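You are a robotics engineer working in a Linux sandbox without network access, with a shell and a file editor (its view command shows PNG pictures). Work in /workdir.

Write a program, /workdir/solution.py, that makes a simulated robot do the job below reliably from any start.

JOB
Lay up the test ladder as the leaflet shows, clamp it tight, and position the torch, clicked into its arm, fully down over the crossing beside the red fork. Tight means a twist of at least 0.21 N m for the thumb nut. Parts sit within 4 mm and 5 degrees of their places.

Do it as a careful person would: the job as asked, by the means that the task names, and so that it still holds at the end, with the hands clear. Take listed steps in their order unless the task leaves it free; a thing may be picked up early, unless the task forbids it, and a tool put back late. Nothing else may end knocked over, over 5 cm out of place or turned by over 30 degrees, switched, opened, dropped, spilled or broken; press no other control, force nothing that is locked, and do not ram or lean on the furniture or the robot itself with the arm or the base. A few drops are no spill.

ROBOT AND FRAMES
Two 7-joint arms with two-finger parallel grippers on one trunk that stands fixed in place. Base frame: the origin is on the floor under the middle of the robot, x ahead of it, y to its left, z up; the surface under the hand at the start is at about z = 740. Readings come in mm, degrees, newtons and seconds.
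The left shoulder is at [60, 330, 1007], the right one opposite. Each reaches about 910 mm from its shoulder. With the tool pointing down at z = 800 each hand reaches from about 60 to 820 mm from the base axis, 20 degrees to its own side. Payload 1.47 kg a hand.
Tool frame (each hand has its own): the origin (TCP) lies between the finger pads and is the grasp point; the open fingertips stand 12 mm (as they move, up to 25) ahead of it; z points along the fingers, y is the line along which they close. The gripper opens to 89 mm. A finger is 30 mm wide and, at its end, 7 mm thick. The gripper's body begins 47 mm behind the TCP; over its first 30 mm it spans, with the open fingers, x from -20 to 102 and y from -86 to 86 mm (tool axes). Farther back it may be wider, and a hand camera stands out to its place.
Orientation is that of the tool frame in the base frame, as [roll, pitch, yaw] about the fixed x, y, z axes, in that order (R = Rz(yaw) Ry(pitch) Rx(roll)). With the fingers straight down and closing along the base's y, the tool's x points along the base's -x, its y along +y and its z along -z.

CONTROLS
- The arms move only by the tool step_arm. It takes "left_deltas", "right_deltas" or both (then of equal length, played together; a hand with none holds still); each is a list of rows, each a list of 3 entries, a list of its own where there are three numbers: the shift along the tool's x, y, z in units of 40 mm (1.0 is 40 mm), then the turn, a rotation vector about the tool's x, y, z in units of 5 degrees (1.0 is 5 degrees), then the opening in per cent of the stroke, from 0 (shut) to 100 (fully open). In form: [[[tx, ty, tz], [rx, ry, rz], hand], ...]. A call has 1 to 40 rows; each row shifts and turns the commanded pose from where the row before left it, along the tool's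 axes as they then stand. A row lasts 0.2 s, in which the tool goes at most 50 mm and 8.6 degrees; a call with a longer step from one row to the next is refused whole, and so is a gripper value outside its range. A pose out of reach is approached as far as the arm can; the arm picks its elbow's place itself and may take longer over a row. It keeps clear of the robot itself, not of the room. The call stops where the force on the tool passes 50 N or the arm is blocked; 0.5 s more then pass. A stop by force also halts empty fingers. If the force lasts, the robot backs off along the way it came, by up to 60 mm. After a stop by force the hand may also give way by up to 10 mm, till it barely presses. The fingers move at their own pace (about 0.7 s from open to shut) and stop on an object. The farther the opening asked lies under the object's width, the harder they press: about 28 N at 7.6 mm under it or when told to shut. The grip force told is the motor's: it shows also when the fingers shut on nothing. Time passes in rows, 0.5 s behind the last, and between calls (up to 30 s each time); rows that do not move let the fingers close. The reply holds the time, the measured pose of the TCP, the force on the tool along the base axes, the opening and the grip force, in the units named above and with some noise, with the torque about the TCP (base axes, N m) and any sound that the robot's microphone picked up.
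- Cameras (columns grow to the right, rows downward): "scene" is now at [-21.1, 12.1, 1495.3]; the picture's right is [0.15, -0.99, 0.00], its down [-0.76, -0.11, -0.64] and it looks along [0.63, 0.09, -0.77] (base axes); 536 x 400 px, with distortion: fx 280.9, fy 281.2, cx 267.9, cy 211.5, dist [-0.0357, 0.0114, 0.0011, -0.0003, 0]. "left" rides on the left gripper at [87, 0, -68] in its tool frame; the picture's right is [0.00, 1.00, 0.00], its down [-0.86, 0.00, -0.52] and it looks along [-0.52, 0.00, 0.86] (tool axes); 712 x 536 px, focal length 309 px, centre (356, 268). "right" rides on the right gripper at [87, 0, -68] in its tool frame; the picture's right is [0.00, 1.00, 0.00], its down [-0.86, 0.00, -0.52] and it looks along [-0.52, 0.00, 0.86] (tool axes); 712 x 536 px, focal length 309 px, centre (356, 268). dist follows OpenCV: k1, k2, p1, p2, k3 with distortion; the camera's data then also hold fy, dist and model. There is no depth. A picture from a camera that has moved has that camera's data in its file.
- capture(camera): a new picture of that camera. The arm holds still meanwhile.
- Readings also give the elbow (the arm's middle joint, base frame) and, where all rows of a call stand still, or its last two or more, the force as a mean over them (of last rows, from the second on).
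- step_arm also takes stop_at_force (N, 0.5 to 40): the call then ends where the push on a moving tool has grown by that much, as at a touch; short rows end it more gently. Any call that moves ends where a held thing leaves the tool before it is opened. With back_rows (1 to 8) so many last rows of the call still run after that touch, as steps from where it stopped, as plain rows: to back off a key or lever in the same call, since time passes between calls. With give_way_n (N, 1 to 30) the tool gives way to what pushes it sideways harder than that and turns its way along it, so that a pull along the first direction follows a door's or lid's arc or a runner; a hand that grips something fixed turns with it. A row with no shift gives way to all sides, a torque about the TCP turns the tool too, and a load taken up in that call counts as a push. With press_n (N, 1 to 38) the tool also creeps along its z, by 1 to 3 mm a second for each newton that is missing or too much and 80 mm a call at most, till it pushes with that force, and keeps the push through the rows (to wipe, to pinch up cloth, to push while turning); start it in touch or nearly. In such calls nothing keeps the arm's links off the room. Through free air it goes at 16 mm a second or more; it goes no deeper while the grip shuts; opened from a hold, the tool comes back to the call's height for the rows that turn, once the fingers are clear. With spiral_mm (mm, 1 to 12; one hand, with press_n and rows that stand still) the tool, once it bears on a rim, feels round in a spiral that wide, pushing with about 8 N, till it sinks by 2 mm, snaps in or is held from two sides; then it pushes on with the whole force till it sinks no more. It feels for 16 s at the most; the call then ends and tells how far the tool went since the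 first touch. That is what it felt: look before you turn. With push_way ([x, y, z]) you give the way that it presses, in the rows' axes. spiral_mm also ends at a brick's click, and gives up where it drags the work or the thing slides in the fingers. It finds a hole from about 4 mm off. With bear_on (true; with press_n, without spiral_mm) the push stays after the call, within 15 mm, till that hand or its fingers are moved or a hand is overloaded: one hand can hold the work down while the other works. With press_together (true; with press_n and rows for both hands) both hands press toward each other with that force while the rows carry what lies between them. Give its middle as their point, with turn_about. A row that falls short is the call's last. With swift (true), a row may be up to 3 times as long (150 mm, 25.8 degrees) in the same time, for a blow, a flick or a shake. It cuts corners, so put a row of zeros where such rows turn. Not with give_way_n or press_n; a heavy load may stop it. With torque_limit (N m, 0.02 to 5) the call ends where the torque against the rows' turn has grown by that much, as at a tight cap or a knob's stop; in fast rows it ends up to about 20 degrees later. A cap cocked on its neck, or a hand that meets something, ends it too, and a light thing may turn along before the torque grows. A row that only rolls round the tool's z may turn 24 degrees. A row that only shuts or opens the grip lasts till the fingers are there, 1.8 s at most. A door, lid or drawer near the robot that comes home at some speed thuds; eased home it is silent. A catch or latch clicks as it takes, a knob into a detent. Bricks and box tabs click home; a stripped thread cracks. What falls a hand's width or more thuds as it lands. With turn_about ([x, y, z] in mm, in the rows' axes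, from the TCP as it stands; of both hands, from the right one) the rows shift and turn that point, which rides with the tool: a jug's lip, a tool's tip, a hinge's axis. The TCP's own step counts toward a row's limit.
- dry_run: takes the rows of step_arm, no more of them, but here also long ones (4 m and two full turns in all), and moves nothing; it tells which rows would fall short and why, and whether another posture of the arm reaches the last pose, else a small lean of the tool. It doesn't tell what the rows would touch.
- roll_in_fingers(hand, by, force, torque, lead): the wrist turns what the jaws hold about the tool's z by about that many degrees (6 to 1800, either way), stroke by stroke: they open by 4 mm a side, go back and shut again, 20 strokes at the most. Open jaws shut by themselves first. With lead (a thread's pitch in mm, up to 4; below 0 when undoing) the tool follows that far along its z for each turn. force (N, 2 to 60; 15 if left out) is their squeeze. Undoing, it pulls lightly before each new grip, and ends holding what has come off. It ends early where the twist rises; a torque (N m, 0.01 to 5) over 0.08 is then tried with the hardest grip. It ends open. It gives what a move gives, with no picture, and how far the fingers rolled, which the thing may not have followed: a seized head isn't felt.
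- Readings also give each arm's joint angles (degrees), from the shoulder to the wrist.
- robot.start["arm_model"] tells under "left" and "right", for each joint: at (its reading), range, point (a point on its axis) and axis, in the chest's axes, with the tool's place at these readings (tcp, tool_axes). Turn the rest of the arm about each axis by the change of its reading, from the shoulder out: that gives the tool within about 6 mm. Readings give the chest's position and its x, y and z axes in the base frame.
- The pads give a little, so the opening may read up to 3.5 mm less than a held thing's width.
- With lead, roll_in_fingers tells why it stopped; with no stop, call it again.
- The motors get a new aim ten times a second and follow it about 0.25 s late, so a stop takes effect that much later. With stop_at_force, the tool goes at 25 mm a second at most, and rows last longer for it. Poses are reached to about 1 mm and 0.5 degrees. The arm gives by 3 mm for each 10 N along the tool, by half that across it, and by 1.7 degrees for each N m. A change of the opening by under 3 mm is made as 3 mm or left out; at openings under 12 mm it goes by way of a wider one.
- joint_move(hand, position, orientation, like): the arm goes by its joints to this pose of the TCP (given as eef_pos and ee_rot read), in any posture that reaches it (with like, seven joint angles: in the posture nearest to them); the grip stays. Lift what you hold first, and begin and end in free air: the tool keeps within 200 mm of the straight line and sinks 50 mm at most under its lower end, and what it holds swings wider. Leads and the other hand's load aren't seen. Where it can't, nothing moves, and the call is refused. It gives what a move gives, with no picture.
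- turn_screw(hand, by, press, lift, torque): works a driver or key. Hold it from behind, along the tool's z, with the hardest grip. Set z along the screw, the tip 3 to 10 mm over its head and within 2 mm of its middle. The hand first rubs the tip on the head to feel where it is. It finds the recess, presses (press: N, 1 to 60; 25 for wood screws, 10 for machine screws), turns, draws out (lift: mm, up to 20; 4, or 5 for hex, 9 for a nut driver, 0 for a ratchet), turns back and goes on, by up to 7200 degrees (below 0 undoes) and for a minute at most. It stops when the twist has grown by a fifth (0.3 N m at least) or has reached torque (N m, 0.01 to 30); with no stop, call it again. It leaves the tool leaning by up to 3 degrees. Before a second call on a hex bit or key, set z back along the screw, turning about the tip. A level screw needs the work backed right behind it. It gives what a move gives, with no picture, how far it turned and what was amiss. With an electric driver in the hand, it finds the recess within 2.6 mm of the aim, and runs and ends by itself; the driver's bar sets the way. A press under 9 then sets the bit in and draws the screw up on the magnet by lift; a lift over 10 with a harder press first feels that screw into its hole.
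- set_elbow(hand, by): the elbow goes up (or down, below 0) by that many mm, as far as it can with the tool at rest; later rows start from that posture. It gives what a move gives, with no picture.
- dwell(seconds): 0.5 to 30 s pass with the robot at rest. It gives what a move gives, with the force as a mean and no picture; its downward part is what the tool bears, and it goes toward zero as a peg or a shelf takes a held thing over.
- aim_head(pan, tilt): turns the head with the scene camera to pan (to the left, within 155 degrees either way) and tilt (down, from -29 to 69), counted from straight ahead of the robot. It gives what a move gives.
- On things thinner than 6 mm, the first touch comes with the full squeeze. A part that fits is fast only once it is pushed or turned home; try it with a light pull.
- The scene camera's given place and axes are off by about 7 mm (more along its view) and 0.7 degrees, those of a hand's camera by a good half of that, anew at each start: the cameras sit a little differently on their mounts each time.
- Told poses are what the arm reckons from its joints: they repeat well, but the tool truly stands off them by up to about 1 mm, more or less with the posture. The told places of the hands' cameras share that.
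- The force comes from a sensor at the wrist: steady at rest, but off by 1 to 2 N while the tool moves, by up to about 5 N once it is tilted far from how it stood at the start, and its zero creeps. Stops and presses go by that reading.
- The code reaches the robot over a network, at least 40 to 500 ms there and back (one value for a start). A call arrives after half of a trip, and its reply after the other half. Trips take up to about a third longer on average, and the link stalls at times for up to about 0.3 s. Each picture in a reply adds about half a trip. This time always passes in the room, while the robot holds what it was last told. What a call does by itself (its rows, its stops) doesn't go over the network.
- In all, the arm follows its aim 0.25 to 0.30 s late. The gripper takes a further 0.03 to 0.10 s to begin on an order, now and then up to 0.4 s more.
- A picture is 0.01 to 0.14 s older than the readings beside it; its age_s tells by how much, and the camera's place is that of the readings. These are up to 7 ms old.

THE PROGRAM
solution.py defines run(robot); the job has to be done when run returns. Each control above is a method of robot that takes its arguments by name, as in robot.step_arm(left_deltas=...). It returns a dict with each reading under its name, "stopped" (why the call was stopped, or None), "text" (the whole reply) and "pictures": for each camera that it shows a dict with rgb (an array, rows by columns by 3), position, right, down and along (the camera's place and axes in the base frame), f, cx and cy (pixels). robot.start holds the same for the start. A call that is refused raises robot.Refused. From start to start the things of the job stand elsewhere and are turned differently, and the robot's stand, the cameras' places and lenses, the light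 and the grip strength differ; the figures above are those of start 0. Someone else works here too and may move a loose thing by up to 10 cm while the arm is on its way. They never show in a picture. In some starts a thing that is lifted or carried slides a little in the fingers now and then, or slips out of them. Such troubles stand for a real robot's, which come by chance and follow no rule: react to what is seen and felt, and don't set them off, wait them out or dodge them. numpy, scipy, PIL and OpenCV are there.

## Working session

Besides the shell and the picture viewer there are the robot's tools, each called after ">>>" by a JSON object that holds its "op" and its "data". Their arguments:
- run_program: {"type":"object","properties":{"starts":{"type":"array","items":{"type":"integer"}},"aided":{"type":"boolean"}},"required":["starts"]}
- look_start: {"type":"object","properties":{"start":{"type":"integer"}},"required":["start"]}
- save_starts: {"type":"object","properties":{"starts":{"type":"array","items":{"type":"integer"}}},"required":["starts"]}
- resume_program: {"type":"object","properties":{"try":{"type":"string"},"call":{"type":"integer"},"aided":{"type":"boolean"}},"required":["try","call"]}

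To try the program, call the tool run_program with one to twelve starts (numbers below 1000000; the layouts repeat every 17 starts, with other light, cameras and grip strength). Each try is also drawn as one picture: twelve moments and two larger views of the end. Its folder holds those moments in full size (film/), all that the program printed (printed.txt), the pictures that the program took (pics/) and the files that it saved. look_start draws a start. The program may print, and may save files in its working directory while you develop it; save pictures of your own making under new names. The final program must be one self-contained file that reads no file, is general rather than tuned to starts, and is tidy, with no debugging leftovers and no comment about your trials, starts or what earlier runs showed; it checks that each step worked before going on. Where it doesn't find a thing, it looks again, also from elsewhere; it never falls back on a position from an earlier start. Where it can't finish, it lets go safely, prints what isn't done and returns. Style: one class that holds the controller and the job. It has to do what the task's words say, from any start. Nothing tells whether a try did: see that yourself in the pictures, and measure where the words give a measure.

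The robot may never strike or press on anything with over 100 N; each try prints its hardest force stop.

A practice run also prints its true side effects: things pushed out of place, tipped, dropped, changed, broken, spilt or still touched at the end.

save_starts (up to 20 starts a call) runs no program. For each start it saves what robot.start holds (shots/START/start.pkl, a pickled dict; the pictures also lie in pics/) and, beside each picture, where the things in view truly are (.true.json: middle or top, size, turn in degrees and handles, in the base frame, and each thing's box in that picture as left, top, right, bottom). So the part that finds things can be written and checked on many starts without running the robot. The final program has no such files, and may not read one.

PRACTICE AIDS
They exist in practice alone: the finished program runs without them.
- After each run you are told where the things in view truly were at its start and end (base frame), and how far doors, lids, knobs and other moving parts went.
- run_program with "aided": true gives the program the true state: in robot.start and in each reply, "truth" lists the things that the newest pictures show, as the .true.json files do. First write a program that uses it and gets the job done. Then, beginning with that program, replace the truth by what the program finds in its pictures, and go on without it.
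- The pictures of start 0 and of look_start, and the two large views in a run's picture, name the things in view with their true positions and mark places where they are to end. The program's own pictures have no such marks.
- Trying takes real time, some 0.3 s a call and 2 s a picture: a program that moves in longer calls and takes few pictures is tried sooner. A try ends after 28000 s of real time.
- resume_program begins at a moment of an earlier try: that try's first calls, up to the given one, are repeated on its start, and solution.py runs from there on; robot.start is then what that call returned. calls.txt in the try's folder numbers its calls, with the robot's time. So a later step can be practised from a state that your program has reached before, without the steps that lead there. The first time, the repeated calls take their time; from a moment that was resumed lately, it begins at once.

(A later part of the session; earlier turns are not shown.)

```bash
cd /workdir; cat src/i_job.py src/f_find.py src/f_track.py
```

```text
    # ------------------------------------------------------------ the job

    def take_stock(self):
        """Find the jig, calibrate the cameras on it, and find the stand and the parts."""
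        for hand in HANDS:
            self.raise_elbow(hand)
        self.find_jig()
        views = self.survey(SURVEY_PLACES, self.calibrate_hands())
        self.measure_ring(views)
        self.find_leaflet(views)
        self.detect(views)
        self.begun = True

    def advance(self, kind):
        """Make one move toward seating the parts of this kind. What lies in the ladder's way goes first."""
        astray = self.astray(kind)
        loose = [part for part in self.parts if part.kind is kind and part.seat is None and (kind is PIN or not astray)]
        if astray or loose:
            self.work_on(astray or loose, lambda: self.next_plan(kind, astray, loose))
        else:
            self.search_bench(kind)

    def torch(self):
        return next((part for part in self.parts if part.kind is TORCH), None)

    def torch_is_set(self):
        """Whether the torch was heard to click and is seen fully down over the crossing."""
        torch = self.torch()
        if not (torch and self.clicked):
            return False
        offset = torch.pose[:3, 3] - (*CROSSING[:2], TORCH_UP - CARRIAGE_TRAVEL)
        return np.linalg.norm(offset[:2]) < 2 and offset[2] < 3

    def mount_torch(self):
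        """Make one move toward setting the torch."""
        torch, setting = self.torch(), stand_setting(CROSSING)
        if not torch:
            return self.search_bench(TORCH)
        if in_ring(torch):
            self.note_stand(stand_setting(torch.pose[:3, 3]), TORCH_UP - torch.pose[2, 3])
            return self.drag(setting, torch)
        self.clicked = False
        self.set_stand(setting)
        goal = ring_pose(*self.setting, self.sunk)
        self.work_on([torch], lambda: self.plan(torch, goal, True) or self.plan_aside(torch, [goal]))

    def slack_nuts(self):
        return [part for part in self.parts if part.kind is NUT and not any(part.seat is seat for seat in self.tight)]

    def undone(self):
        """What the job still needs, in words."""
        needs = [f"{len(self.free_seats(kind))} x {kind.name} not in place"
                 for kind, _ in LAYERS if self.free_seats(kind)]
        return needs + ["nuts not tight"] * (len(self.tight) < 2) + ["torch not set"] * (not self.torch_is_set())

    def step(self):
        """Do the next thing that the job needs."""
        kind = next((kind for kind, _ in LAYERS if self.free_seats(kind)), None)
        if not self.begun:
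            self.take_stock()
        elif self.load:
            self.put_back()
        elif self.clues:
            self.search_near()
        elif (kind or self.slack_nuts()) and self.ring_offset(HOME_SETTING) > 20:
            self.set_stand(HOME_SETTING, 10)
        elif kind in (STRAP, NUT) and self.inspected is not kind:
            self.inspect()
            self.inspected = kind
        elif kind:
            self.advance(kind)
        elif self.slack_nuts():
            self.tighten(self.slack_nuts()[0])
        else:
            self.mount_torch()

    def attempt(self, action, *arguments):
        """Do something, and get over it if it fails."""
        try:
            action(*arguments)
        except (RuntimeError, self.robot.Refused) as trouble:
            print("Setback:", trouble)
            self.aims = {hand: self.told_pose(hand) for hand in HANDS}
            self.patience -= 1

    def run(self):
        for _ in range(MOST_STEPS):
            if self.undone() and self.patience > 0:
                self.attempt(self.step)
        for _ in range(3):
            if self.load:
                self.attempt(self.put_back)
        for hand in HANDS:
            self.attempt(self.park, hand)
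        print("Not done: " + "; ".join(self.undone()) if self.undone() else "The job is done.")


def run(robot):
    LadderJob(robot).run()

    # ------------------------------------------------------------ finding the parts

    def find_leaflet(self, views):
        guess, self.leaflet = self.leaflet, []
        score, pose = match_leaflet([self.prepare(view) for view in views])
        self.leaflet = leaflet_solids(pose, 226) if score > 20 else guess
        for view in views:
            self.prepare(view)

    def cover(self, views, *left_out):
        """Note in the views what the known parts hide, but for those left out."""
        for view in views:
            view.depth, view.tint = view.bare
            hide_behind(view, self.loose_solids(*left_out))
        return views

    def measure(self, views, guesses, *left_out):
        """The part that fits the views best, starting from guesses of its kind and pose."""
        kind, pose = guesses[0]
        sights = apply(pose, spine(kind, kind.half * np.array([0.6, -0.6] if kind.half > 50 else [0])))
        chosen = zip_longest(*(best_views(views, point, 5 - len(sights)) for point in sights))
        views = list({id(view): view for view in chain(*chosen) if view}.values())
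        if not views:
            return Record(kind=kind, pose=pose, seat=None, score=0.0)
        ground, others = bundle(self.fixtures), bundle(self.fixtures + self.stand + self.loose_solids(*left_out))

        def tried(kind, pose, reaches, count=None, **wishes):
            pose, score = fit(views[:count], kind, pose, reaches, **wishes)
            points, seat = apply(pose, kind.points), seat_near(kind, pose, TOLERANCE)[0]
            sunk = max(-clearance(apply(pose, kind.body), ground, 2),
                       BENCH - points[points[:, 0] > BENCH_X[0], 2].min(initial=BENCH))
            afloat = clearance(points, others, 15) if seat is None else 0
            score -= 0.05 * max(0, sunk - 1.5) + 0.02 * max(0, afloat - 1.5)
            score -= 0.25 * wrong_side_up(views[:count], pose) if kind is NUT else 0
            return Record(kind=kind, pose=pose, seat=seat, score=score)

        def refined(kind, pose):
            if kind not in SLENDER:
                return tried(kind, pose, (4, 2.5, 1.5, 1.5))
            pose, filled, _ = slide(views, kind, fit(views, kind, pose, (5, 3))[0])
            part = tried(kind, fit(views, kind, pose, (12, 8, 5), LENGTHWISE)[0], (4, 3, 2, 1.5))
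            part.score *= ramp(filled, 0.3, 0.8)
            return part

        rough = sorted((tried(kind, pose, (10, 7, 4), 4) for kind, pose in guesses), key=lambda part: -part.score)
        best = max((refined(part.kind, part.pose) for part in rough[:4]), key=lambda part: part.score)
        tidy = [(best.kind, *found) for found in tidy_poses(best.kind, best.pose)]
        if len(guesses) == 1 and misplacement(kind, pose, best.pose) > 2:
            tidy += [(kind, *found) for found in tidy_poses(kind, pose)]
        for kind, pose, spread in tidy:
            part = tried(kind, pose, (4, 2.5, 1.5, 1.5), spread=spread)
            part.score += 0.1 if len(views) > 1 else 0.2
            if kind in SLENDER and part.seat is None:
                part.score -= 0.3 * ramp(slide(views, kind, part.pose)[2], 2, 7)
            best = max(best, part, key=lambda part: part.score)
        best.seat = None if best.kind in BENT and best.score < 0.64 else best.seat
        best.score *= 1.0 if len(views) > 1 else 0.8
        return best

    def reconsider(self, views, part, *left_out):
        """A loose long part that fits only fairly may lie rolled over or propped up; returns the better fit."""
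        good = 0.85 if part.kind in BENT else 0.65
        if part.kind.half < 50 or part.seat is not None or not 0.25 < part.score < good:
            return part
        propped = [(part.kind, raised(rise, part.pose) @ turn(Z, roll) @ turn(X, pitch))
                   for rise, roll, pitch in product((0, 12), both_ways(40), both_ways(8))]
        return max(part, self.measure(views, propped, *left_out), key=lambda part: part.score)

    def missing(self, kind):
        return sum(count for other, count in STOCK if other is kind) - sum(part.kind is kind for part in self.parts)

    def candidates(self, views, colour, lift):
        """Fits of the missing parts wherever the views show this colour this high over the ground."""
        kinds = [kind for kind, _ in STOCK if kind.colour == colour and self.missing(kind)]
        if not kinds:
            return []
        ground, wanted = ground_plan(lift), sum(map(self.missing, kinds))
        plan = colour_plan(views, colour, ground)
        if colour == "brass":
            guesses = [[(kind, shift(*ground[cell] - 8 * Z) @ pose) for kind in (PIN, NUT) for pose in kind.likely]
                       for cell in blob_peaks(plan, 2 * wanted + 2)]
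        else:
            guesses = [[(kinds[0], shift(*ground[cell]) @ turn(Z, heading) @ pose) for pose in kinds[0].likely]
                       for cell, heading in footprint_peaks(plan, kinds[0], 2 * wanted + 2)]
        if colour == "red":
            guesses += [[(TORCH, pose)] for pose in (IN_HOLDER, ring_pose(*self.setting, self.sunk))]
        guesses += [[(kind, seat)] for kind in kinds for seat in self.free_seats(kind) if self.begun and lift < 10]
        parts = sorted((self.measure(views, group) for group in guesses), key=lambda part: -part.score)
        return parts + [self.reconsider(views, part) for part in parts[:1]]

    def detect(self, views):
        """Add to the known parts those missing ones that these views show, the surest first."""
        self.cover(views)
        for lift, needed in ((8, 0.65), (17, 0.6), (30, 0.6), (8, 0.5)):
            for colour in ("red", "blue", "rust", "dark", "silver", "brass"):
                for part in sorted(self.candidates(views, colour, lift), key=lambda part: -part.score):
                    if (part.score > needed and self.missing(part.kind)
                            and all(overlap(part, other) < 0.4 for other in self.parts)):
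                        self.parts.append(part)
                        for view in views:
                            hide_behind(view, placed(part.pose, part.kind.solids))

    def measure_ring(self, views):
        """Note how the stand is set, by where the views show its ring; False if they don't."""
        believed, self.stand = ring_pose(*self.setting, self.sunk), self.stand[:-1]
        views = self.cover([self.prepare(view) for view in best_views(views, believed[:3, 3] + 5 * Z)])
        for offsets in ([(0, 0, 0)], product((-40, -20, 0, 20, 40), (-40, -20, 0, 20, 40), (0, -25))):
            fits = [fit(views, RING, shift(*offset) @ believed, (10, 6, 3, 2, 1.5), (15, 15, 8, 0.1, 0.1, 0.1))
                    for offset in offsets if len(views) > 1]
            pose, score = max(fits, key=lambda found: found[1], default=(believed, 0))
            if score > 0.5:
                break
        pose = pose if score > 0.5 else believed
        self.note_stand(stand_setting(pose[:3, 3]), RING_UP - pose[2, 3])
        for view in views:
            self.prepare(view)
        return score > 0.5

    def forget(self, part):
        self.parts = [other for other in self.parts if other is not part]

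    def lose(self, part):
        """Count a part as missing; its place is a clue for the search."""
        self.forget(part)
        self.clues.append(part.pose[:3, 3])

    def confirm(self, part, views):
        """Measure a part anew. It is lost if the views, above all the last, don't show it at its place or seat."""
        views = self.cover([view for view in views if view], part)
        found = self.reconsider(views, self.measure(views, [(part.kind, part.pose)], part), part)
        edges = find_edges(views[-1], placed(found.pose, part.kind.shown), part.kind.colour, 5, 3, 4.0)
        unseated = part.seat is not None and found.seat is not part.seat
        if found.score < 0.5 or unseated or (len(edges.borne) > 15 and support([edges]) < 0.25):
            self.evidence = views if unseated and part.kind.half > 50 else self.evidence
            self.lose(part)
            return False
        part.pose, part.seat = found.pose, found.seat
        return True

    def complete(self):
        return not any(self.missing(kind) for kind, _ in STOCK)

    def review(self, views):
        """Look for missing parts. Loose ones that the views show well are measured anew, for they may have moved."""
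        self.cover(views)
        for part in [part for part in self.parts if part.seat is None]:
            centre = part.pose[:3, 3]
            near = [view for view in best_views(views, centre) if np.linalg.norm(view.pose[:3, 3] - centre) < 320]
            if len(near) > 1:
                self.confirm(part, near[::-1])
        self.clues = []
        self.detect(views)

    def search_near(self):
        """Look for missing parts where they were last known to be, minding views that showed one out of its seat."""
        clues, self.clues, views, self.evidence = self.clues, [], self.evidence, []
        for _ in range(2):
            if clues and not self.complete():
                views = self.survey(clues, views)
                self.review(views)

    def search_bench(self, kind):
        """Go over the bench, ever more closely, till all parts of this kind are found."""
        batches = [FURTHER_PLACES[k:k + 6] for k in range(0, len(FURTHER_PLACES), 6)]
        for places in (LADDER_PLACES, SURVEY_PLACES, *batches):
            self.review(self.survey(places))
            if not self.missing(kind):
                return
        self.patience -= MOST_SETBACKS // 4
        raise RuntimeError(f"a {kind.name} was not found")

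    def inspect(self):
        """Check that all that was laid up still lies in its seat. The rungs hide the dark bar, but they rest on it."""
        views = self.survey(LADDER_PLACES)
        for part in [part for part in self.parts if part.seat is not None and part.kind is not SHORT_BAR]:
            self.confirm(part, views)
```

```bash
cd /workdir; cat devjob.py; grep -n -i "setback\|no clear" runs/041_start148/printed.txt | head -30
```

```text
"""Development subclass: logs everything, keeps states for resuming."""
from dev import *
import os, gc
KN={k.name:k for k,_ in STOCK}
TN={'locating pin':PIN,'thumb nut':NUT,'ladder rung':RUNG,'long curved bar':LONG_BAR,'short curved bar':SHORT_BAR,'clamp strap':STRAP,'tacking torch':TORCH}
SEATS=[s for _,ss in LAYERS for s in ss]
def R(a,n=1): return np.round(np.asarray(a,float),n).tolist()
def mid(kind,pose):
    q=kind.points; return apply(pose,(q.min(0)+q.max(0))/2)
def P(part): return f"{part.kind.name}{R(part.pose[:3,3],0)}z{R(part.pose[:3,2],2)}{'S' if part.seat is not None else ''}"
def show(p):
    if not p: return 'None'
    f=lambda q:f"t{angle_between(q.tool[:3,2],-Z):.0f} g{q.gap:.0f} c{q.cost:.0f}"
    return f"{P(p.part)}{'' if p.final else ' ASIDE'}->{R(p.goal[:3,3],0)} {p.hand[0]} C{p.cost:.0f} [{f(p.pick)}] [{f(p.put)} d{(p.put.tool@p.held)[2,3]-p.goal[2,3]:.0f}]"
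SKIP=('evidence','undone','patience','robot','fixtures','skins','parts','tight','inspected','load','spy','meta')
def state(J):
    d={k:v for k,v in vars(J).items() if k not in SKIP}
    d['readings']={k:v for k,v in J.readings.items() if k not in('pictures','truth')}
    idx=lambda s:next((i for i,t in enumerate(SEATS) if t is s),None)
    d['_parts']=[({k:v for k,v in vars(p).items() if k not in('kind','seat')},p.kind.name,idx(p.seat)) for p in J.parts]
    d['_tight']=[idx(s) for s in J.tight]; d['_inspected']=getattr(J.inspected,'name',None)
    return d
def restore(J,d):
    vars(J).update({k:v for k,v in d.items() if k[0]!='_'})
    J.parts=[Record(**r,kind=KN[n],seat=None if i is None else SEATS[i]) for r,n,i in d['_parts']]
    J.tight=[SEATS[i] for i in d['_tight']]; J.inspected=KN.get(d['_inspected'])
def records(run):
    out=[]
    with open(f'/workdir/runs/{run}/meta.pkl','rb') as f:
        while True:
            try: out.append(pickle.load(f))
            except (EOFError,pickle.UnpicklingError): return out
class DevJob(LadderJob):
    resumed=False
    def __init__(self,spy):
        self.spy=spy; self.meta=open('meta.pkl','wb'); super().__init__(spy)
        self.keep('start',{k:v for k,v in spy.start.items() if k!='pictures'})
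    def keep(self,what,d): pickle.dump((what,self.spy.n,d),self.meta); self.meta.flush()
    def log(self,*a): self.spy.log(*a)
    def true(self,kind,pose,hand=None):
        T=self.spy.truth; L=T['things'] if isinstance(T,dict) else (T or [])
        inv=np.linalg.inv(self.jig[hand or self.spy.hand]); c=mid(kind,pose)
        C=[(apply(inv,np.array(t['centre'],float))-c,t) for t in L if TN.get(t['name']) is kind]
        if not C: return ''
        d,t=min(C,key=lambda x:np.linalg.norm(x[0])); return f"true-own {R(d)} tilt {t.get('tilt')} yaw {t.get('yaw')}"
    def look(self,hand):
        v=super().look(hand); self.spy.hand=hand; v.n=self.spy.n
        self.keep('view',dict(hand=hand,gap=v.gap,tool=v.tool,truth=self.spy.truth,load=self.load and (self.load.kind.name,self.load.held))); return v
    def calibrate(self,h,v,r):
        x=super().calibrate(h,v,r); self.log('cal',h,len(v),round(x,2),R(self.jig[h][:3,3]),R(turn_vector(self.jig[h]),2),R(self.mounts[h][:3,3]),R(turn_vector(self.mounts[h]),2)); return x
    def measure_ring(self,views):
        ok=super().measure_ring(views); self.log('ring',ok,R(self.setting),R(self.sunk),R(ring_pose(*self.setting)[:2,3])); return ok
    def route(self,*a,**k):
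        t=time.process_time(); s=super().route(*a,**k); t=time.process_time()-t
        if t>1.5 or not s: self.log('route',a[0],R(a[1][:3,3],0),R(a[2][:3,3],0),f'{t:.1f}s',s and len(s))
        return s
    def detect(self,views):
        old=list(self.parts); super().detect(views)
        self.log('detect',len(views),'views:',*[P(p)+f'{p.score:.2f}' for p in self.parts if not any(p is o for o in old)],'missing',{k.name:self.missing(k) for k,_ in STOCK if self.missing(k)})
    def measure(self,views,guesses,*l):
        self.spy.last=super().measure(views,guesses,*l); return self.spy.last
    def reconsider(self,*a):
        self.spy.last=super().reconsider(*a); return self.spy.last
    def back_out(self,hand):
        a=self.pose(hand); super().back_out(hand); self.log('BACKED OUT',R(a[:3,3],0),R(self.pose(hand)[:3,3],0))
    def confirm(self,part,views,*a,**k):
        before=part.pose; self.spy.last=Record(score=9,pose=before); ok=super().confirm(part,views,*a,**k); f=self.spy.last
        self.log('confirm' if ok else 'NOT CONFIRMED',P(part),f'sc {f.score:.2f} moved {misplacement(part.kind,before,f.pose):.1f}',[v and v.n for v in views],self.true(part.kind,f.pose)); return ok
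    def step(self):
        gc.collect(); self.keep('state',state(self)); self.log('STEP'); return super().step()
    def carry_out(self,plan):
        self.log('PLAN',show(plan)); return super().carry_out(plan)
    def take(self,plan):
        super().take(plan); self.log('took',show(plan),'gap',self.gap(plan.hand))
    def travel(self,hand,*a):
        super().travel(hand,*a)
        if self.load and self.spy.peek:
            v=self.look(hand); L=self.load; self.log('in hand',self.true(L.kind,self.pose(hand)@L.held),'gap',self.gap(hand),'x',R(self.pose(hand)[:3,0],2))
    def feel(self,hand,goal,*a):
        h=super().feel(hand,goal,*a)
        if h>2.5: self.log('felt short',round(h,1),'at',R(self.pose(hand)[:3,3],0),'F',self.readings[hand+'_ft_force'])
        return h
    def ease_in(self,*a):
        h=self.pose(a[0])[2,3]-a[2][2,3]; super().ease_in(*a); self.log('EASED',round(h,1),'->',round(self.pose(a[0])[2,3]-a[2][2,3],1))
    def steer(self,hand,goal):
        a=self.pose(hand); super().steer(hand,goal); self.log('steered',R(a[:3,3]),'->',R(self.pose(hand)[:3,3]),'goal',R(goal[:2,3]),'aim',R(self.aim(hand)[:3,3]),self.readings[hand+'_ft_force'])
    def drag(self,*a):
        self.log('DRAG from',R(self.setting),R(a[0]),len(a)); super().drag(*a); self.log('dragged',R(self.setting))
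    def improvise(self,*a):
        r=super().improvise(*a); self.log('IMPROVISE',P(a[0]),bool(r)); return r
    def lose(self,part):
        self.log('lose',P(part)); super().lose(part)
    def nudge(self,p):
        self.log('NUDGE',P(p.part),'gap',p.gap,'way',R(p.way,0),p.hand,R(p.tool[:3,3],0),R(p.tool[:3,2],2)); super().nudge(p)
    def tighten(self,nut):
        self.log('TIGHTEN',P(nut)); super().tighten(nut)
    def attempt(self,action,*a):
        def logged(*a):
            try: action(*a)
            except (RuntimeError,self.robot.Refused) as e:
                self.log('SETBACK',e,'<',*[f.name for f in traceback.extract_tb(e.__traceback__)[::-1][:5]]); raise
        return super().attempt(logged,*a)
def main(robot,resume=None,peek=True,cls=DevJob,setbacks=12,until=None,steps=150):
    job.MOST_STEPS=steps
    job.MOST_SETBACKS=setbacks
    spy=Spy(robot); spy.peek=peek; spy.hand='left'
    if resume:
        rec=records(resume[0]); spy.start=next(d for w,n,d in rec if w=='start'); spy.n=resume[1]
    J=cls(spy)
    if until: J.undone=lambda:["x"]*bool(J.free_seats(KN[until]))
    if resume:
        restore(J,next(d for w,n,d in rec if w=='state' and n==resume[1])); J.begun=True
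    try: J.run()
    except Exception:
        spy.log(traceback.format_exc()); print('CRASH',traceback.format_exc()[-300:])
    J.keep('state',state(J)); spy.log('END',[P(p) for p in J.parts if p.seat is None])
1:Setback: the right hand has no clear way
2:Setback: the right hand has no clear way
3:Setback: the right hand has no clear way
4:Setback: the right hand has no clear way
5:Setback: the right hand has no clear way
6:Setback: the right hand has no clear way
7:Setback: the right hand has no clear way
8:Setback: the right hand has no clear way
```

```bash
cd /workdir; ls runs/041_start148 | head; cat pl.py; grep -n "SETBACK" -B6 runs/041_start148/log.txt | cut -c1-260 | head -90
```

```text
calls.txt
film
film.png
log.txt
meta.pkl
pics
printed.txt
solution.py
trace.txt
import sys,re
for l in open(f'runs/{sys.argv[1]}/log.txt'):
    m=re.match(r'\[(\d+)',l)
    if m and int(sys.argv[2])<=int(m.group(1))<=int(sys.argv[3]) and 'STEP' not in l and not('as much as' in l and 'heard: None' in l):
        print(re.sub(r' t=\d+ cpu=\d+','',re.sub(r'\.0\b','',l.rstrip())).replace(', ',',').replace('true-own','T')[:int(sys.argv[4]) if len(sys.argv)>4 else 150])
116-[463 t=709 cpu=62] confirm rung[-18.0, -43.0, 777.0]z[1.0, -0.1, 0.0]S sc 0.71 moved 2.2 [451, 454, 459, 463] true-own [-1.3, -0.0, 0.1] tilt 180 yaw -95.0
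117-[463 t=709 cpu=63] confirm strap[-15.0, 0.0, 786.0]z[-0.0, -1.0, -0.0]S sc 0.74 moved 2.4 [451, 454, 459, 463] true-own [-0.7, 0.4, 0.2] tilt 0 yaw -90.0
118-[463 t=709 cpu=63] STEP
119-[463 t=709 cpu=63] PLAN nut[-172.0, 20.0, 749.0]z[-0.0, 0.0, 1.0]->[-46.0, 163.0, 808.0] r C6 [t8 g42 c3] [t8 g39 c2 d0]
120-[471 t=719 cpu=63] confirm nut[-172.0, 20.0, 749.0]z[0.0, -0.0, 1.0] sc 0.92 moved 0.3 [467, 471] true-own [-0.2, 0.5, -1.4] tilt 0 yaw 129.0
121-[477 t=728 cpu=63] took nut[-172.0, 20.0, 749.0]z[0.0, -0.0, 1.0]->[-46.0, 163.0, 808.0] r C5 [t8 g42 c2] [t8 g39 c2 d0] gap 28.5
122:[478 t=728 cpu=63] SETBACK the right hand has no clear way < travel travel deliver deliver carry_out
123-[478 t=728 cpu=63] STEP
124-[486 t=739 cpu=64] confirm nut[-172.0, 20.0, 749.0]z[0.0, 0.0, 1.0] sc 0.92 moved 0.4 [482, 486] true-own [-0.5, 0.5, -1.4] tilt 0 yaw 128.0
125-[486 t=739 cpu=64] STEP
126-[486 t=739 cpu=64] PLAN nut[-172.0, 20.0, 749.0]z[0.0, 0.0, 1.0]->[-46.0, 163.0, 808.0] r C6 [t8 g42 c2] [t8 g39 c2 d0]
127-[494 t=745 cpu=64] confirm nut[-173.0, 20.0, 749.0]z[0.0, 0.0, 1.0] sc 0.91 moved 0.5 [490, 494] true-own [-0.1, 0.6, -1.4] tilt 0 yaw 128.0
128-[500 t=754 cpu=64] took nut[-173.0, 20.0, 749.0]z[0.0, 0.0, 1.0]->[-46.0, 163.0, 808.0] r C6 [t8 g42 c2] [t8 g39 c2 d0] gap 28.1
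129:[501 t=754 cpu=65] SETBACK the right hand has no clear way < travel travel deliver deliver carry_out
130-[501 t=754 cpu=65] STEP
131-[509 t=765 cpu=65] confirm nut[-172.0, 20.0, 749.0]z[-0.0, 0.0, 1.0] sc 0.91 moved 0.8 [505, 509] true-own [-0.2, 1.0, -1.4] tilt 0 yaw 127.0
132-[509 t=765 cpu=65] STEP
133-[509 t=765 cpu=65] PLAN nut[-172.0, 20.0, 749.0]z[-0.0, 0.0, 1.0]->[-46.0, 163.0, 808.0] r C6 [t8 g42 c2] [t8 g39 c3 d0]
134-[517 t=771 cpu=66] confirm nut[-172.0, 20.0, 749.0]z[-0.0, 0.0, 1.0] sc 0.91 moved 0.3 [513, 517] true-own [-0.2, 0.7, -1.4] tilt 0 yaw 127.0
135-[523 t=780 cpu=66] took nut[-172.0, 20.0, 749.0]z[-0.0, 0.0, 1.0]->[-46.0, 163.0, 808.0] r C7 [t8 g42 c2] [t8 g39 c3 d0] gap 27.7
136:[524 t=780 cpu=66] SETBACK the right hand has no clear way < travel travel deliver deliver carry_out
--
138-[525 t=782 cpu=66]    step_arm stopped: stopped in row 5 (right hand): the force on the tool changed by as much as was asked; the commanded pose now lies on the row's line, as far along as the tool got heard: None
139-[532 t=791 cpu=66] confirm nut[-173.0, 20.0, 749.0]z[0.0, 0.0, 1.0] sc 0.91 moved 1.0 [528, 532] true-own [0.1, 0.6, -1.4] tilt 0 yaw 130.0
140-[532 t=791 cpu=66] STEP
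141-[532 t=791 cpu=66] PLAN nut[-173.0, 20.0, 749.0]z[0.0, 0.0, 1.0]->[-46.0, 163.0, 808.0] r C7 [t8 g42 c2] [t8 g39 c4 d0]
142-[540 t=798 cpu=67] confirm nut[-173.0, 20.0, 749.0]z[-0.0, 0.0, 1.0] sc 0.92 moved 0.2 [536, 540] true-own [-0.1, 0.6, -1.4] tilt 0 yaw 130.0
143-[546 t=807 cpu=67] took nut[-173.0, 20.0, 749.0]z[-0.0, 0.0, 1.0]->[-46.0, 163.0, 808.0] r C7 [t8 g42 c2] [t8 g39 c4 d0] gap 28.1
144:[547 t=807 cpu=67] SETBACK the right hand has no clear way < travel travel deliver deliver carry_out
145-[547 t=807 cpu=67] STEP
146-[555 t=817 cpu=67] confirm nut[-172.0, 20.0, 749.0]z[-0.0, 0.0, 1.0] sc 0.91 moved 0.6 [551, 555] true-own [-0.7, 0.7, -1.4] tilt 0 yaw 127.0
147-[555 t=817 cpu=67] STEP
148-[555 t=817 cpu=68] PLAN nut[-172.0, 20.0, 749.0]z[-0.0, 0.0, 1.0]->[-46.0, 163.0, 808.0] r C8 [t8 g42 c2] [t8 g39 c4 d0]
149-[563 t=824 cpu=68] confirm nut[-172.0, 20.0, 749.0]z[-0.0, 0.0, 1.0] sc 0.91 moved 0.2 [559, 563] true-own [-0.6, 0.9, -1.4] tilt 0 yaw 127.0
150-[569 t=833 cpu=68] took nut[-172.0, 20.0, 749.0]z[-0.0, 0.0, 1.0]->[-46.0, 163.0, 808.0] r C8 [t8 g42 c2] [t8 g39 c4 d0] gap 27.7
151:[570 t=833 cpu=68] SETBACK the right hand has no clear way < travel travel deliver deliver carry_out
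152-[570 t=833 cpu=68] STEP
153-[578 t=844 cpu=69] confirm nut[-172.0, 19.0, 749.0]z[-0.0, 0.0, 1.0] sc 0.92 moved 0.4 [574, 578] true-own [-0.6, 0.5, -1.4] tilt 0 yaw 126.0
154-[578 t=844 cpu=69] STEP
155-[578 t=844 cpu=69] PLAN nut[-172.0, 19.0, 749.0]z[-0.0, 0.0, 1.0]->[-46.0, 163.0, 808.0] r C8 [t8 g42 c2] [t8 g39 c5 d0]
156-[586 t=850 cpu=69] confirm nut[-172.0, 20.0, 749.0]z[-0.0, 0.0, 1.0] sc 0.91 moved 0.4 [582, 586] true-own [-0.5, 0.2, -1.4] tilt 0 yaw 126.0
157-[592 t=859 cpu=69] took nut[-172.0, 20.0, 749.0]z[-0.0, 0.0, 1.0]->[-46.0, 163.0, 808.0] r C9 [t8 g42 c2] [t8 g39 c5 d0] gap 28.9
158:[593 t=859 cpu=69] SETBACK the right hand has no clear way < travel travel deliver deliver carry_out
159-[593 t=859 cpu=70] STEP
160-[601 t=870 cpu=70] confirm nut[-172.0, 19.0, 749.0]z[0.0, 0.0, 1.0] sc 0.92 moved 0.7 [597, 601] true-own [-0.3, 0.8, -1.4] tilt 0 yaw 125.0
161-[601 t=870 cpu=70] STEP
162-[601 t=870 cpu=70] PLAN nut[-172.0, 19.0, 749.0]z[0.0, 0.0, 1.0]->[-46.0, 163.0, 808.0] r C12 [t8 g42 c4] [t8 g39 c7 d0]
163-[609 t=877 cpu=70] confirm nut[-172.0, 19.0, 749.0]z[0.0, 0.0, 1.0] sc 0.91 moved 0.2 [605, 609] true-own [-0.5, 0.6, -1.4] tilt 0 yaw 125.0
164-[615 t=886 cpu=71] took nut[-172.0, 19.0, 749.0]z[0.0, 0.0, 1.0]->[-46.0, 163.0, 808.0] r C9 [t8 g42 c2] [t8 g39 c6 d0] gap 28.9
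165:[616 t=886 cpu=71] SETBACK the right hand has no clear way < travel travel deliver deliver carry_out
166-[616 t=886 cpu=71] STEP
167-[624 t=897 cpu=71] confirm nut[-172.0, 18.0, 749.0]z[0.0, 0.0, 1.0] sc 0.92 moved 0.5 [620, 624] true-own [-0.2, 0.6, -1.4] tilt 0 yaw 126.0
168-[624 t=897 cpu=71] STEP
169-[624 t=897 cpu=71] PLAN nut[-172.0, 18.0, 749.0]z[0.0, 0.0, 1.0]->[-46.0, 163.0, 808.0] r C11 [t0 g42 c1] [t0 g39 c11 d0]
170-[632 t=904 cpu=72] confirm nut[-173.0, 18.0, 749.0]z[0.0, 0.0, 1.0] sc 0.92 moved 0.2 [628, 632] true-own [-0.0, 0.5, -1.4] tilt 0 yaw 126.0
171-[638 t=912 cpu=72] took nut[-173.0, 18.0, 749.0]z[0.0, 0.0, 1.0]->[-46.0, 163.0, 808.0] r C11 [t0 g42 c0] [t0 g39 c11 d0] gap 29.3
172:[639 t=912 cpu=72] SETBACK the right hand has no clear way < travel travel deliver deliver carry_out
```

```bash
cd /workdir; for r in 173 143 142; do echo == $r; grep -n "SETBACK" -B7 runs/041_start$r/log.txt | cut -c1-240 | head -70; done
```

```text
== 173
35-[166 t=251 cpu=40] confirm pin[-58.0, -101.0, 767.0]z[0.0, -0.0, 1.0]S sc 0.89 moved 0.4 [163, 166] true-own [0.5, 0.8, 0.4] tilt 0 yaw -159.0
36-[166 t=251 cpu=40] STEP
37-[166 t=251 cpu=40] PLAN pin[110.0, -120.0, 758.0]z[0.75, -0.0, 0.67]->[-0.0, -115.0, 767.0] l C69 [t13 g26 c12] [t54 g24 c47 d7]
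38-[172 t=259 cpu=41] confirm pin[111.0, -120.0, 757.0]z[0.72, 0.0, 0.69] sc 0.85 moved 1.7 [169, 172] true-own [0.8, -0.6, 0.6] tilt 49 yaw -123.0
39-[175 t=266 cpu=42]    step_arm stopped: stopped in row 12 (left hand): the force on the tool changed by as much as was asked; the commanded pose now lies on the row's line, as far along as the tool got heard: None
40-[176 t=267 cpu=42]    step_arm stopped: stopped in row 3 (left hand): the force on the tool changed by as much as was asked; the commanded pose now lies on the row's line, as far along as the tool got heard: None
41-[176 t=267 cpu=42] felt short 5.2 at [105.0, -118.0, 789.0] F [-0.8, 0.2, 0.8]
42:[178 t=271 cpu=42] SETBACK a grip missed < grip take take carry_out carry_out
43-[178 t=271 cpu=42] STEP
44-[178 t=271 cpu=43] PLAN pin[111.0, -120.0, 757.0]z[0.72, 0.0, 0.69]->[-0.0, -115.0, 767.0] l C98 [t8 g26 c44] [t54 g24 c48 d7]
45-[184 t=279 cpu=44] confirm pin[110.0, -120.0, 757.0]z[0.72, 0.0, 0.69] sc 0.83 moved 0.4 [181, 184] true-own [0.9, -0.6, 0.9] tilt 49 yaw -123.0
46-[187 t=284 cpu=45]    step_arm stopped: stopped in row 12 (left hand): the force on the tool changed by as much as was asked; the commanded pose now lies on the row's line, as far along as the tool got heard: None
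47-[188 t=286 cpu=45]    step_arm stopped: stopped in row 3 (left hand): the force on the tool changed by as much as was asked; the commanded pose now lies on the row's line, as far along as the tool got heard: None
48-[188 t=286 cpu=45] felt short 5.2 at [104.0, -118.0, 788.0] F [-0.8, 0.4, 0.6]
49:[190 t=290 cpu=45] SETBACK a grip missed < grip take take carry_out carry_out
--
163-[496 t=784 cpu=78] PLAN nut[68.0, -502.0, 749.0]z[0.0, 0.0, 1.0]->[-46.0, -163.0, 808.0] l C0 [t0 g42 c0] [t0 g39 c0 d0]
164-[502 t=794 cpu=79] confirm nut[69.0, -502.0, 749.0]z[-0.0, -0.0, 1.0] sc 0.63 moved 0.9 [499, 502] true-own [-0.4, 0.1, 1.1] tilt 0 yaw 64.0
165-[507 t=801 cpu=79] took nut[69.0, -502.0, 749.0]z[-0.0, -0.0, 1.0]->[-46.0, -163.0, 808.0] l C0 [t0 g42 c0] [t0 g39 c0 d0] gap 29.2
166-[516 t=814 cpu=80] confirm nut[-47.0, -163.0, 809.0]z[0.0, -0.0, 1.0]S sc 0.84 moved 1.3 [513, 516] true-own [1.0, 0.4, -0.6] tilt 0 yaw 112.0
167-[516 t=814 cpu=80] STEP
168-[516 t=814 cpu=80] TIGHTEN nut[-46.0, 163.0, 808.0]z[-0.0, -0.0, 1.0]S
169-[529 t=964 cpu=80] confirm nut[-46.0, 163.0, 801.0]z[0.0, -0.0, 1.0]S sc 0.88 moved 4.4 [526, 529] true-own [0.6, 0.7, -1.0] tilt 0 yaw 3.0
170:[529 t=964 cpu=80] SETBACK a nut did not come tight < tighten tighten step step logged
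== 143
3-[21 t=28 cpu=5] cal right 5 0.93 [445.6, 129.8, 0.3] [0.06, -0.08, -0.15] [1.6, 3.0, -1.6] [-0.26, 0.17, 0.01]
4-[38 t=55 cpu=9] cal left 5 0.94 [445.9, 130.0, 0.3] [-0.0, -0.08, 0.05] [-2.0, 0.1, 4.0] [0.07, 0.44, -0.27]
5-[92 t=124 cpu=12] ring False [0.0, 0.0] 0.0 [-43.0, -298.0]
6-[92 t=124 cpu=33] detect 26 views: torch[141.0, -150.0, 837.0]z[-0.0, 0.0, 1.0]0.90 strap[-4.0, 282.0, 757.0]z[1.0, -0.0, -0.0]0.98 long bar[-13.0, 387.0, 759.0]z[-1.0, -0.09, 0.0]0.93 short bar[-4.0, 340.0, 759.0]z[1.0, -0.0, -0.0]0.94 r
7-[92 t=124 cpu=33] STEP
8-[92 t=124 cpu=35] PLAN nut[-70.0, -50.0, 770.0]z[0.22, -0.26, 0.94] ASIDE->[-172.0, -80.0, 748.0] r C72 [t16 g42 c16] [t8 g39 c2 d0]
9-[98 t=156 cpu=35] confirm nut[-69.0, -50.0, 770.0]z[-0.01, -0.35, 0.94] sc 0.85 moved 6.8 [95, 98] true-own [-0.1, -0.6, -2.3] tilt 0 yaw -143.0
10:[104 t=167 cpu=35] SETBACK a grip missed < grip take take carry_out carry_out
--
30-[159 t=248 cpu=42] confirm nut[-171.0, -179.0, 749.0]z[0.0, -0.0, 1.0] sc 0.92 moved 1.3 [156, 159] true-own [-0.2, 0.7, -0.6] tilt 0 yaw -179.0
31-[159 t=248 cpu=42] STEP
32-[159 t=248 cpu=44] PLAN pin[109.0, 178.0, 757.0]z[0.74, 0.06, 0.67]->[-0.0, 115.0, 767.0] l C38 [t20 g26 c5] [t28 g24 c17 d4]
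33-[165 t=258 cpu=44] confirm pin[110.0, 178.0, 757.0]z[0.74, 0.05, 0.67] sc 0.73 moved 0.7 [162, 165] true-own [0.7, 0.3, 0.8] tilt 49 yaw -122.0
34-[170 t=267 cpu=45]    step_arm stopped: stopped in row 3 (left hand): the force on the tool changed by as much as was asked; the commanded pose now lies on the row's line, as far along as the tool got heard: None
35-[171 t=268 cpu=45]    step_arm stopped: stopped in row 3 (left hand): the force on the tool changed by as much as was asked; the commanded pose now lies on the row's line, as far along as the tool got heard: None
36-[171 t=268 cpu=45] felt short 4.5 at [110.0, 178.0, 798.0] F [-2.7, -0.6, 3.3]
37:[171 t=268 cpu=45] SETBACK a pin is stuck < take take carry_out carry_out work_on
--
44-[190 t=297 cpu=48] took pin[-169.0, -6.0, 763.0]z[0.0, -0.0, 1.0]->[-0.0, 115.0, 767.0] l C11 [t12 g26 c6] [t12 g24 c3 d0] gap 13.6
45-[199 t=310 cpu=49] confirm pin[-0.0, 115.0, 767.0]z[0.0, 0.0, 1.0]S sc 0.93 moved 0.4 [196, 199] true-own [-0.6, 0.2, -0.2] tilt 0 yaw -43.0
46-[199 t=310 cpu=49] STEP
47-[199 t=310 cpu=52] PLAN pin[220.0, -122.0, 763.0]z[0.0, -0.0, 1.0]->[-58.0, 101.0, 767.0] l C23 [t0 g26 c11] [t0 g24 c12 d0]
48-[205 t=322 cpu=52] confirm pin[220.0, -122.0, 763.0]z[-0.0, -0.0, 1.0] sc 0.96 moved 0.4 [202, 205] true-own [-0.6, 0.2, -0.5] tilt 0 yaw 178.0
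49-[211 t=331 cpu=53] took pin[220.0, -122.0, 763.0]z[-0.0, -0.0, 1.0]->[-58.0, 101.0, 767.0] l C21 [t0 g26 c9] [t0 g24 c12 d0] gap 14.1
50-[213 t=334 cpu=53]    step_arm stopped: stopped in row 14 (left hand): the held thing left the tool; the commanded pose is now the measured one heard: None
51:[213 t=334 cpu=53] SETBACK the left hand was stopped: stopped in row 14 (left hand): the held thing left the tool; the commanded pose is now the measured one < move travel travel deliver deliver
52-[213 t=334 cpu=53] STEP
53-[215 t=339 cpu=53] STEP
54-[222 t=344 cpu=54] detect 2 views: pin[-50.0, 90.0, 766.0]z[-0.83, 0.56, 0.0]0.86 missing {}
55-[222 t=344 cpu=54] STEP
56-[222 t=344 cpu=55] PLAN pin[-50.0, 90.0, 766.0]z[-0.83, 0.56, 0.0]->[-58.0, 101.0, 767.0] r C63 [t45 g26 c21] [t45 g24 c22 d7]
57:[227 t=355 cpu=55] SETBACK the right hand has no clear way < travel travel hover approach carry_out
58-[227 t=355 cpu=55] STEP
59-[227 t=355 cpu=56] PLAN pin[-50.0, 90.0, 766.0]z[-0.83, 0.56, 0.0]->[-58.0, 101.0, 767.0] r C76 [t54 g20 c42] [t36 g24 c21 d7]
60:[231 t=359 cpu=56] SETBACK the right hand has no clear way < travel travel hover approach carry_out
61-[231 t=359 cpu=56] STEP
62-[231 t=359 cpu=56] PLAN pin[-50.0, 90.0, 766.0]z[-0.83, 0.56, 0.0]->[-58.0, 101.0, 767.0] r C85 [t45 g26 c51] [t45 g24 c21 d7]
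63:[235 t=361 cpu=57] SETBACK the right hand has no clear way < travel travel hover approach carry_out
--
112-[427 t=721 cpu=81]    step_arm stopped: stopped in row 5 (right hand): the force on the tool changed by as much as was asked; the commanded pose now lies on the row's line, as far along as the tool got heard: None
113-[433 t=729 cpu=82] confirm rung[-16.0, -0.0, 778.0]z[1.0, -0.0, -0.0]S sc 0.92 moved 0.4 [430, 433] true-own [-1.3, 1.0, -0.7] tilt 0 yaw 90.0
114-[433 t=729 cpu=82] STEP
115-[433 t=729 cpu=82] PLAN rung[32.0, -427.0, 756.0]z[0.09, -1.0, 0.0]->[-18.0, -44.0, 778.0] r C7 [t5 g22 c2] [t0 g18 c1 d0]
116-[439 t=737 cpu=83] confirm rung[33.0, -427.0, 756.0]z[0.08, -1.0, 0.0] sc 1.01 moved 0.5 [436, 439] true-own [-0.0, 0.8, -0.0] tilt 0 yaw 5.0
117-[444 t=744 cpu=83] took rung[33.0, -427.0, 756.0]z[0.08, -1.0, 0.0]->[-18.0, -44.0, 778.0] r C6 [t5 g22 c1] [t0 g18 c1 d0] gap 8.0
118-[446 t=747 cpu=83]    step_arm stopped: stopped in row 9 (right hand): the held thing left the tool; the commanded pose is now the measured one heard: thud
119:[446 t=747 cpu=83] SETBACK the right hand was stopped: stopped in row 9 (right hand): the held thing left the tool; the commanded pose is now the measured one < move travel travel deliver deliver
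== 142
66-[262 t=420 cpu=68] STEP
67-[262 t=420 cpu=71] PLAN pin[109.0, -171.0, 762.0]z[0.9, 0.13, 0.42] ASIDE->[-140.0, -500.0, 747.0] l C214 [t12 g20 c34] [t17 g18 c22 d0]
68-[270 t=442 cpu=71] confirm pin[110.0, -169.0, 759.0]z[0.68, 0.09, 0.73] sc 0.74 moved 12.0 [266, 270] true-own [0.2, -0.6, -0.3] tilt 49 yaw -22.0
69-[275 t=450 cpu=72] took pin[110.0, -169.0, 759.0]z[0.68, 0.09, 0.73] ASIDE->[-140.0, -500.0, 747.0] l C62 [t12 g26 c29] [t36 g18 c27 d0] gap 13.7
70-[286 t=470 cpu=73] confirm pin[-139.0, -501.0, 747.0]z[-1.0, 0.01, -0.0] sc 0.93 moved 1.9 [282, 286] true-own [-0.7, -0.5, 0.2] tilt 90 yaw 89.0
71-[286 t=470 cpu=73] STEP
72-[286 t=470 cpu=73] PLAN pin[-139.0, -501.0, 747.0]z[-1.0, 0.01, -0.0]->[-0.0, -115.0, 767.0] l C51 [t54 g26 c23] [t36 g24 c14 d4]
73:[290 t=472 cpu=74] SETBACK the left hand has no clear way < travel travel hover approach carry_out
```

```bash
cd /workdir; python3 pl.py 041_start173 516 560 220; cat dev.py | head -70; grep -n "roll_in" -A3 runs/041_start173/trace.txt | cut -c1-500 | head -50
```

```text
[516] confirm nut[-47,-163,809]z[0,-0,1]S sc 0.84 moved 1.3 [513,516] T [1,0.4,-0.6] tilt 0 yaw 112
[516] TIGHTEN nut[-46,163,808]z[-0,-0,1]S
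[529] confirm nut[-46,163,801]z[0,-0,1]S sc 0.88 moved 4.4 [526,529] T [0.6,0.7,-1] tilt 0 yaw 3
[529] SETBACK a nut did not come tight < tighten tighten step step logged
[529] TIGHTEN nut[-46,163,801]z[0,-0,1]S
[534]    roll_in_fingers stopped: the twist at the wrist rose to the torque asked for heard: None
[540] confirm nut[-45,162,800]z[0,0,1]S sc 0.76 moved 1.3 [537,540] T [-0.2,1.2,-0.8] tilt 0 yaw 105
[540] TIGHTEN nut[-47,-163,809]z[0,-0,1]S
[547]    roll_in_fingers stopped: the twist at the wrist rose to the torque asked for heard: None
[553] confirm nut[-47,-163,801]z[0,-0,1]S sc 0.72 moved 0.7 [550,553] T [1,1,-0.8] tilt 0 yaw 86
[559] ring True [0.6,0.2] 0 [-43.6,-296.8]
[559] DRAG from [0.6,0.2] [89.2,62.2] 1
"""Development wrapper: logs, keeps pictures and truth."""
import sys, time, pickle, traceback
sys.path.insert(0, '/workdir')
import numpy as np, cv2
import job
from job import *

def pack(view):
    d = {k: v for k, v in vars(view).items() if k not in ('rgb', 'maps', 'depth', 'tint', 'bare')}
    d['png'] = cv2.imencode('.png', view.rgb)[1]
    return d

def unpack(d):
    v = Record(**{k: x for k, x in d.items() if k != 'png'})
    v.rgb = cv2.imdecode(d['png'], 1); v.maps = {}
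    return v

class Spy:
    def __init__(self, robot):
        self._r = robot; self.start = robot.start; self.Refused = robot.Refused
        self.n = 0; self.truth = robot.start.get('truth'); self.t = robot.start.get('time', 0); self.npic = 0
        self.f = open('log.txt', 'w', buffering=1); self.g = open('trace.txt', 'w', buffering=1)
        np.set_printoptions(suppress=True, linewidth=200)
    def log(self, *a):
        print(f'[{self.n} t={self.t:.0f} cpu={time.process_time():.0f}]', *a, file=self.f)
    def __getattr__(self, name):
        fn = getattr(self._r, name)
        def call(**k):
            r = fn(**k); self.n += 1
            self.t = r.get('time', self.t)
            if name == 'capture': self.truth = r.get('truth'); self.npic += 1
            if name != 'capture':
                brief = {a: (len(b) if a.endswith('deltas') else b) for a, b in k.items()}
                h = k.get('hand') or ('left' if 'left_deltas' in k else 'right')
                if name == 'dry_run': print(self.n, name, brief, r['text'][:300].replace('\n', ' | '), file=self.g)
                else: print(self.n, f't={self.t:.1f}', name, brief, *[r.get(h + a) for a in ('_eef_pos', '_ee_rot', '_ft_force', '_finger_gap', '_joint angles', '_elbow')], [(a, b) for a, b in r.items() if b and not a.startswith(('left_', 'right_', 'chest', 'head', 'text', 'time', 'truth', 'pictures'))], file=self.g)
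            if r.get('stopped') or r.get('heard'):
                self.log('  ', name, 'stopped:', r.get('stopped'), 'heard:', r.get('heard'))
            return r
        return call
412:521 t=886.0 roll_in_fingers {'hand': 'left', 'by': 1800, 'lead': 1.25, 'torque': 0.3} [448.1, 742.6, 823.8] [179.9, -0.3, -140.4] [-0.2, 1.2, -0.2] 44.0 [-71.5, 31.3, 28.4, 103.1, -18.8, 50.6, -174.9] [145.0, 503.9, 1233.1] [('fingers rolled', 1040.0), ('strokes', 7)]
413:522 t=947.2 roll_in_fingers {'hand': 'left', 'by': 1800, 'lead': 1.25, 'torque': 0.3} [447.5, 742.3, 819.3] [179.9, -0.4, -140.9] [-0.1, 0.8, -0.3] 42.8 [-70.7, 31.5, 27.4, 103.3, -18.5, 50.0, -175.5] [147.0, 504.0, 1232.0] [('fingers rolled', 900.0), ('strokes', 6)]
414-523 t=948.2 step_arm {'left_deltas': 2} [447.5, 742.3, 819.3] [179.9, -0.4, -140.9] [0.0, 0.8, -0.3] 42.8 [-70.7, 31.5, 27.4, 103.3, -18.5, 50.0, -175.5] [147.0, 504.0, 1232.0] [("left joints allow a turn about the tool's z of", [20.0, -360.0])]
415-524 t=956.8 step_arm {'left_deltas': 40, 'stop_at_force': 10} [447.5, 741.3, 855.0] [-179.9, 0.0, 137.4] [0.1, 0.6, -0.6] 42.8 [-28.7, 26.5, -20.6, 102.5, 11.4, 53.2, 83.2] [204.1, 429.8, 1247.0] [("left joints allow a turn about the tool's z of", [300.0, -120.0])]
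416-525 t=960.5 step_arm {'left_deltas': 15, 'stop_at_force': 10} [447.4, 742.4, 865.3] [-179.9, -0.5, -140.7] [0.1, 0.9, -0.1] 42.8 [-16.2, 29.2, -35.9, 101.0, 19.9, 56.8, 159.4] [224.1, 410.1, 1241.9] [("left joints allow a turn about the tool's z of", [360.0, -40.0])]
--
423:534 t=1002.1 roll_in_fingers {'hand': 'left', 'by': 1800, 'lead': 1.25, 'torque': 0.3} [447.2, 742.8, 821.8] [-180.0, -0.3, -41.4] [-0.3, 0.6, -0.2] 42.4 [-50.8, 28.0, 4.3, 104.2, -2.3, 47.8, -86.8] [178.9, 470.2, 1240.8] [('stopped', 'the twist at the wrist rose to the torque asked for'), ('fingers rolled', 264.0), ('strokes', 4)]
424-535 t=1003.1 step_arm {'left_deltas': 2} [447.2, 742.8, 821.8] [-180.0, -0.3, -41.4] [-0.2, 0.6, -0.2] 42.4 [-50.8, 28.0, 4.3, 104.2, -2.3, 47.8, -86.8] [178.9, 470.2, 1240.8] [("left joints allow a turn about the tool's z of", [120.0, -300.0])]
425-536 t=1006.2 step_arm {'left_deltas': 12, 'stop_at_force': 10} [446.7, 742.4, 868.2] [-179.9, -0.3, -41.4] [0.4, 0.9, -0.6] 42.4 [-50.9, 23.9, 4.5, 102.2, -1.8, 53.9, -87.1] [167.9, 456.9, 1253.8] [("left joints allow a turn about the tool's z of", [120.0, -300.0])]
426-538 dry_run {'left_deltas': 7} every row is in reach
--
432:545 t=1081.8 roll_in_fingers {'hand': 'left', 'by': 1800, 'lead': 1.25, 'torque': 0.3} [446.8, 416.2, 826.1] [179.9, -0.6, -135.3] [-0.1, 1.1, -0.1] 43.2 [-10.5, 0.3, -2.1, 142.6, 0.4, 37.7, -148.2] [113.1, 342.0, 1300.1] [('fingers rolled', 1080.0), ('strokes', 7)]
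433:546 t=1141.5 roll_in_fingers {'hand': 'left', 'by': 1800, 'lead': 1.25, 'torque': 0.3} [447.3, 416.3, 822.3] [179.6, -0.2, -135.6] [0.2, 0.9, -0.1] 42.4 [-8.1, 0.8, -4.4, 142.7, -0.3, 36.9, -147.8] [115.1, 341.9, 1299.1] [('fingers rolled', 900.0), ('strokes', 6)]
434:547 t=1176.5 roll_in_fingers {'hand': 'left', 'by': 1800, 'lead': 1.25, 'torque': 0.3} [446.8, 416.3, 821.8] [-179.9, 0.7, 47.8] [0.5, 0.8, -0.4] 42.4 [-5.6, 1.0, -7.1, 142.6, 0.7, 37.0, 34.5] [116.0, 342.1, 1299.0] [('stopped', 'the twist at the wrist rose to the torque asked for'), ('fingers rolled', 227.0), ('strokes', 4)]
435-548 t=1177.5 step_arm {'left_deltas': 2} [446.8, 416.3, 821.8] [-179.9, 0.7, 47.8] [0.6, 0.9, -0.5] 42.4 [-5.6, 1.0, -7.1, 142.6, 0.7, 37.1, 34.5] [116.0, 342.1, 1299.0] [("left joints allow a turn about the tool's z of", [210.0, -140.0])]
436-549 t=1180.6 step_arm {'left_deltas': 12, 'stop_at_force': 10} [446.9, 416.7, 868.0] [-179.9, 0.7, 47.8] [0.2, 1.2, -0.1] 42.4 [-5.7, -5.1, -7.1, 140.1, -0.4, 45.6, 35.4] [85.1, 339.0, 1303.0] [("left joints allow a turn about the tool's z of", [210.0, -140.0])]
437-551 dry_run {'left_deltas': 15} every row is in reach
```

```bash
cd /workdir; cat tr.py; python3 tr.py 041_start148 476 479 | cut -c1-900; python3 tr.py 041_start143 224 240 | cut -c1-700; python3 tr.py 041_start142 286 292 | cut -c1-700
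```

```text
import sys,re
for l in open(f'runs/{sys.argv[1]}/trace.txt'):
    if 'dry_run' in l: continue
    n=int(l.split()[0])
    if len(sys.argv)>2 and not int(sys.argv[2])<=n<=int(sys.argv[3]): continue
    head=l[:l.index('}')+1]; rest=l[len(head):]
    b=re.findall(r'\[[^\[\]\(\)]*\]',rest); gap=re.search(r'\] ([\d.\-]+) \[',rest)
    print(head.replace("'",'').replace('_deltas','').replace('step_arm ',''),b[0],b[1],'F',b[2],gap.group(1) if gap else '',re.sub(r'\.\d','',b[3]),b[4] if len(sys.argv)>4 else '')
476 t=726.8 {right: 2} [375.0, 48.8, 773.5] [-179.8, 8.0, -21.2] F [0.0, -0.3, 0.0] 28.5 [171, -43, -120, 118, -40, 48, 96] 
477 t=728.4 {right: 5, stop_at_force: 15} [374.7, 48.4, 788.9] [-179.8, 7.9, -21.2] F [-0.1, -0.7, -0.4] 28.5 [169, -41, -118, 118, -39, 49, 95] 
479 t=730.3 {right: 5, stop_at_force: 7} [374.9, 48.5, 773.5] [-179.9, 8.0, -21.2] F [-0.2, -1.0, 1.2] 28.5 [171, -43, -120, 118, -41, 48, 96] 
225 t=355.3 {right: 27} [414.4, 124.0, 848.5] [-179.9, 0.2, 139.8] F [0.1, -0.1, -0.4] 41.9 [55, 27, -3, 100, 2, 52, -89] 
229 t=358.9 {right: 8} [442.6, 159.5, 868.3] [179.6, 18.1, 179.9] F [0.1, 0.2, -0.4] 25.9 [58, 28, -3, 99, -19, 43, -110] 
233 t=361.0 {right: 2} [442.9, 158.2, 867.1] [179.6, 18.1, 179.8] F [0.2, 0.1, -0.3] 20.0 [58, 27, -3, 99, -19, 43, -110] 
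237 t=363.5 {right: 2} [441.7, 158.9, 868.1] [179.6, 18.1, 179.8] F [0.2, -0.1, -0.4] 25.9 [58, 27, -3, 99, -19, 43, -110] 
240 t=365.9 {right: 7} [371.1, 242.0, 833.3] [-174.4, 27.8, 148.5] F [0.0, 1.0, -0.6] 25.9 [75, 55, -8, 57, -19, 79, -72] 
288 t=472.5 {left: 2} [328.5, -304.1, 846.4] [178.3, 18.1, 39.7] F [0.3, -0.3, 0.1] 18.5 [45, 49, 25, 71, -2, 56, 103] 
292 t=475.0 {left: 2} [329.7, -303.5, 846.2] [178.3, 18.1, 39.7] F [0.5, -0.1, 0.0] 25.5 [45, 49, 25, 71, -2, 56, 103] 
```

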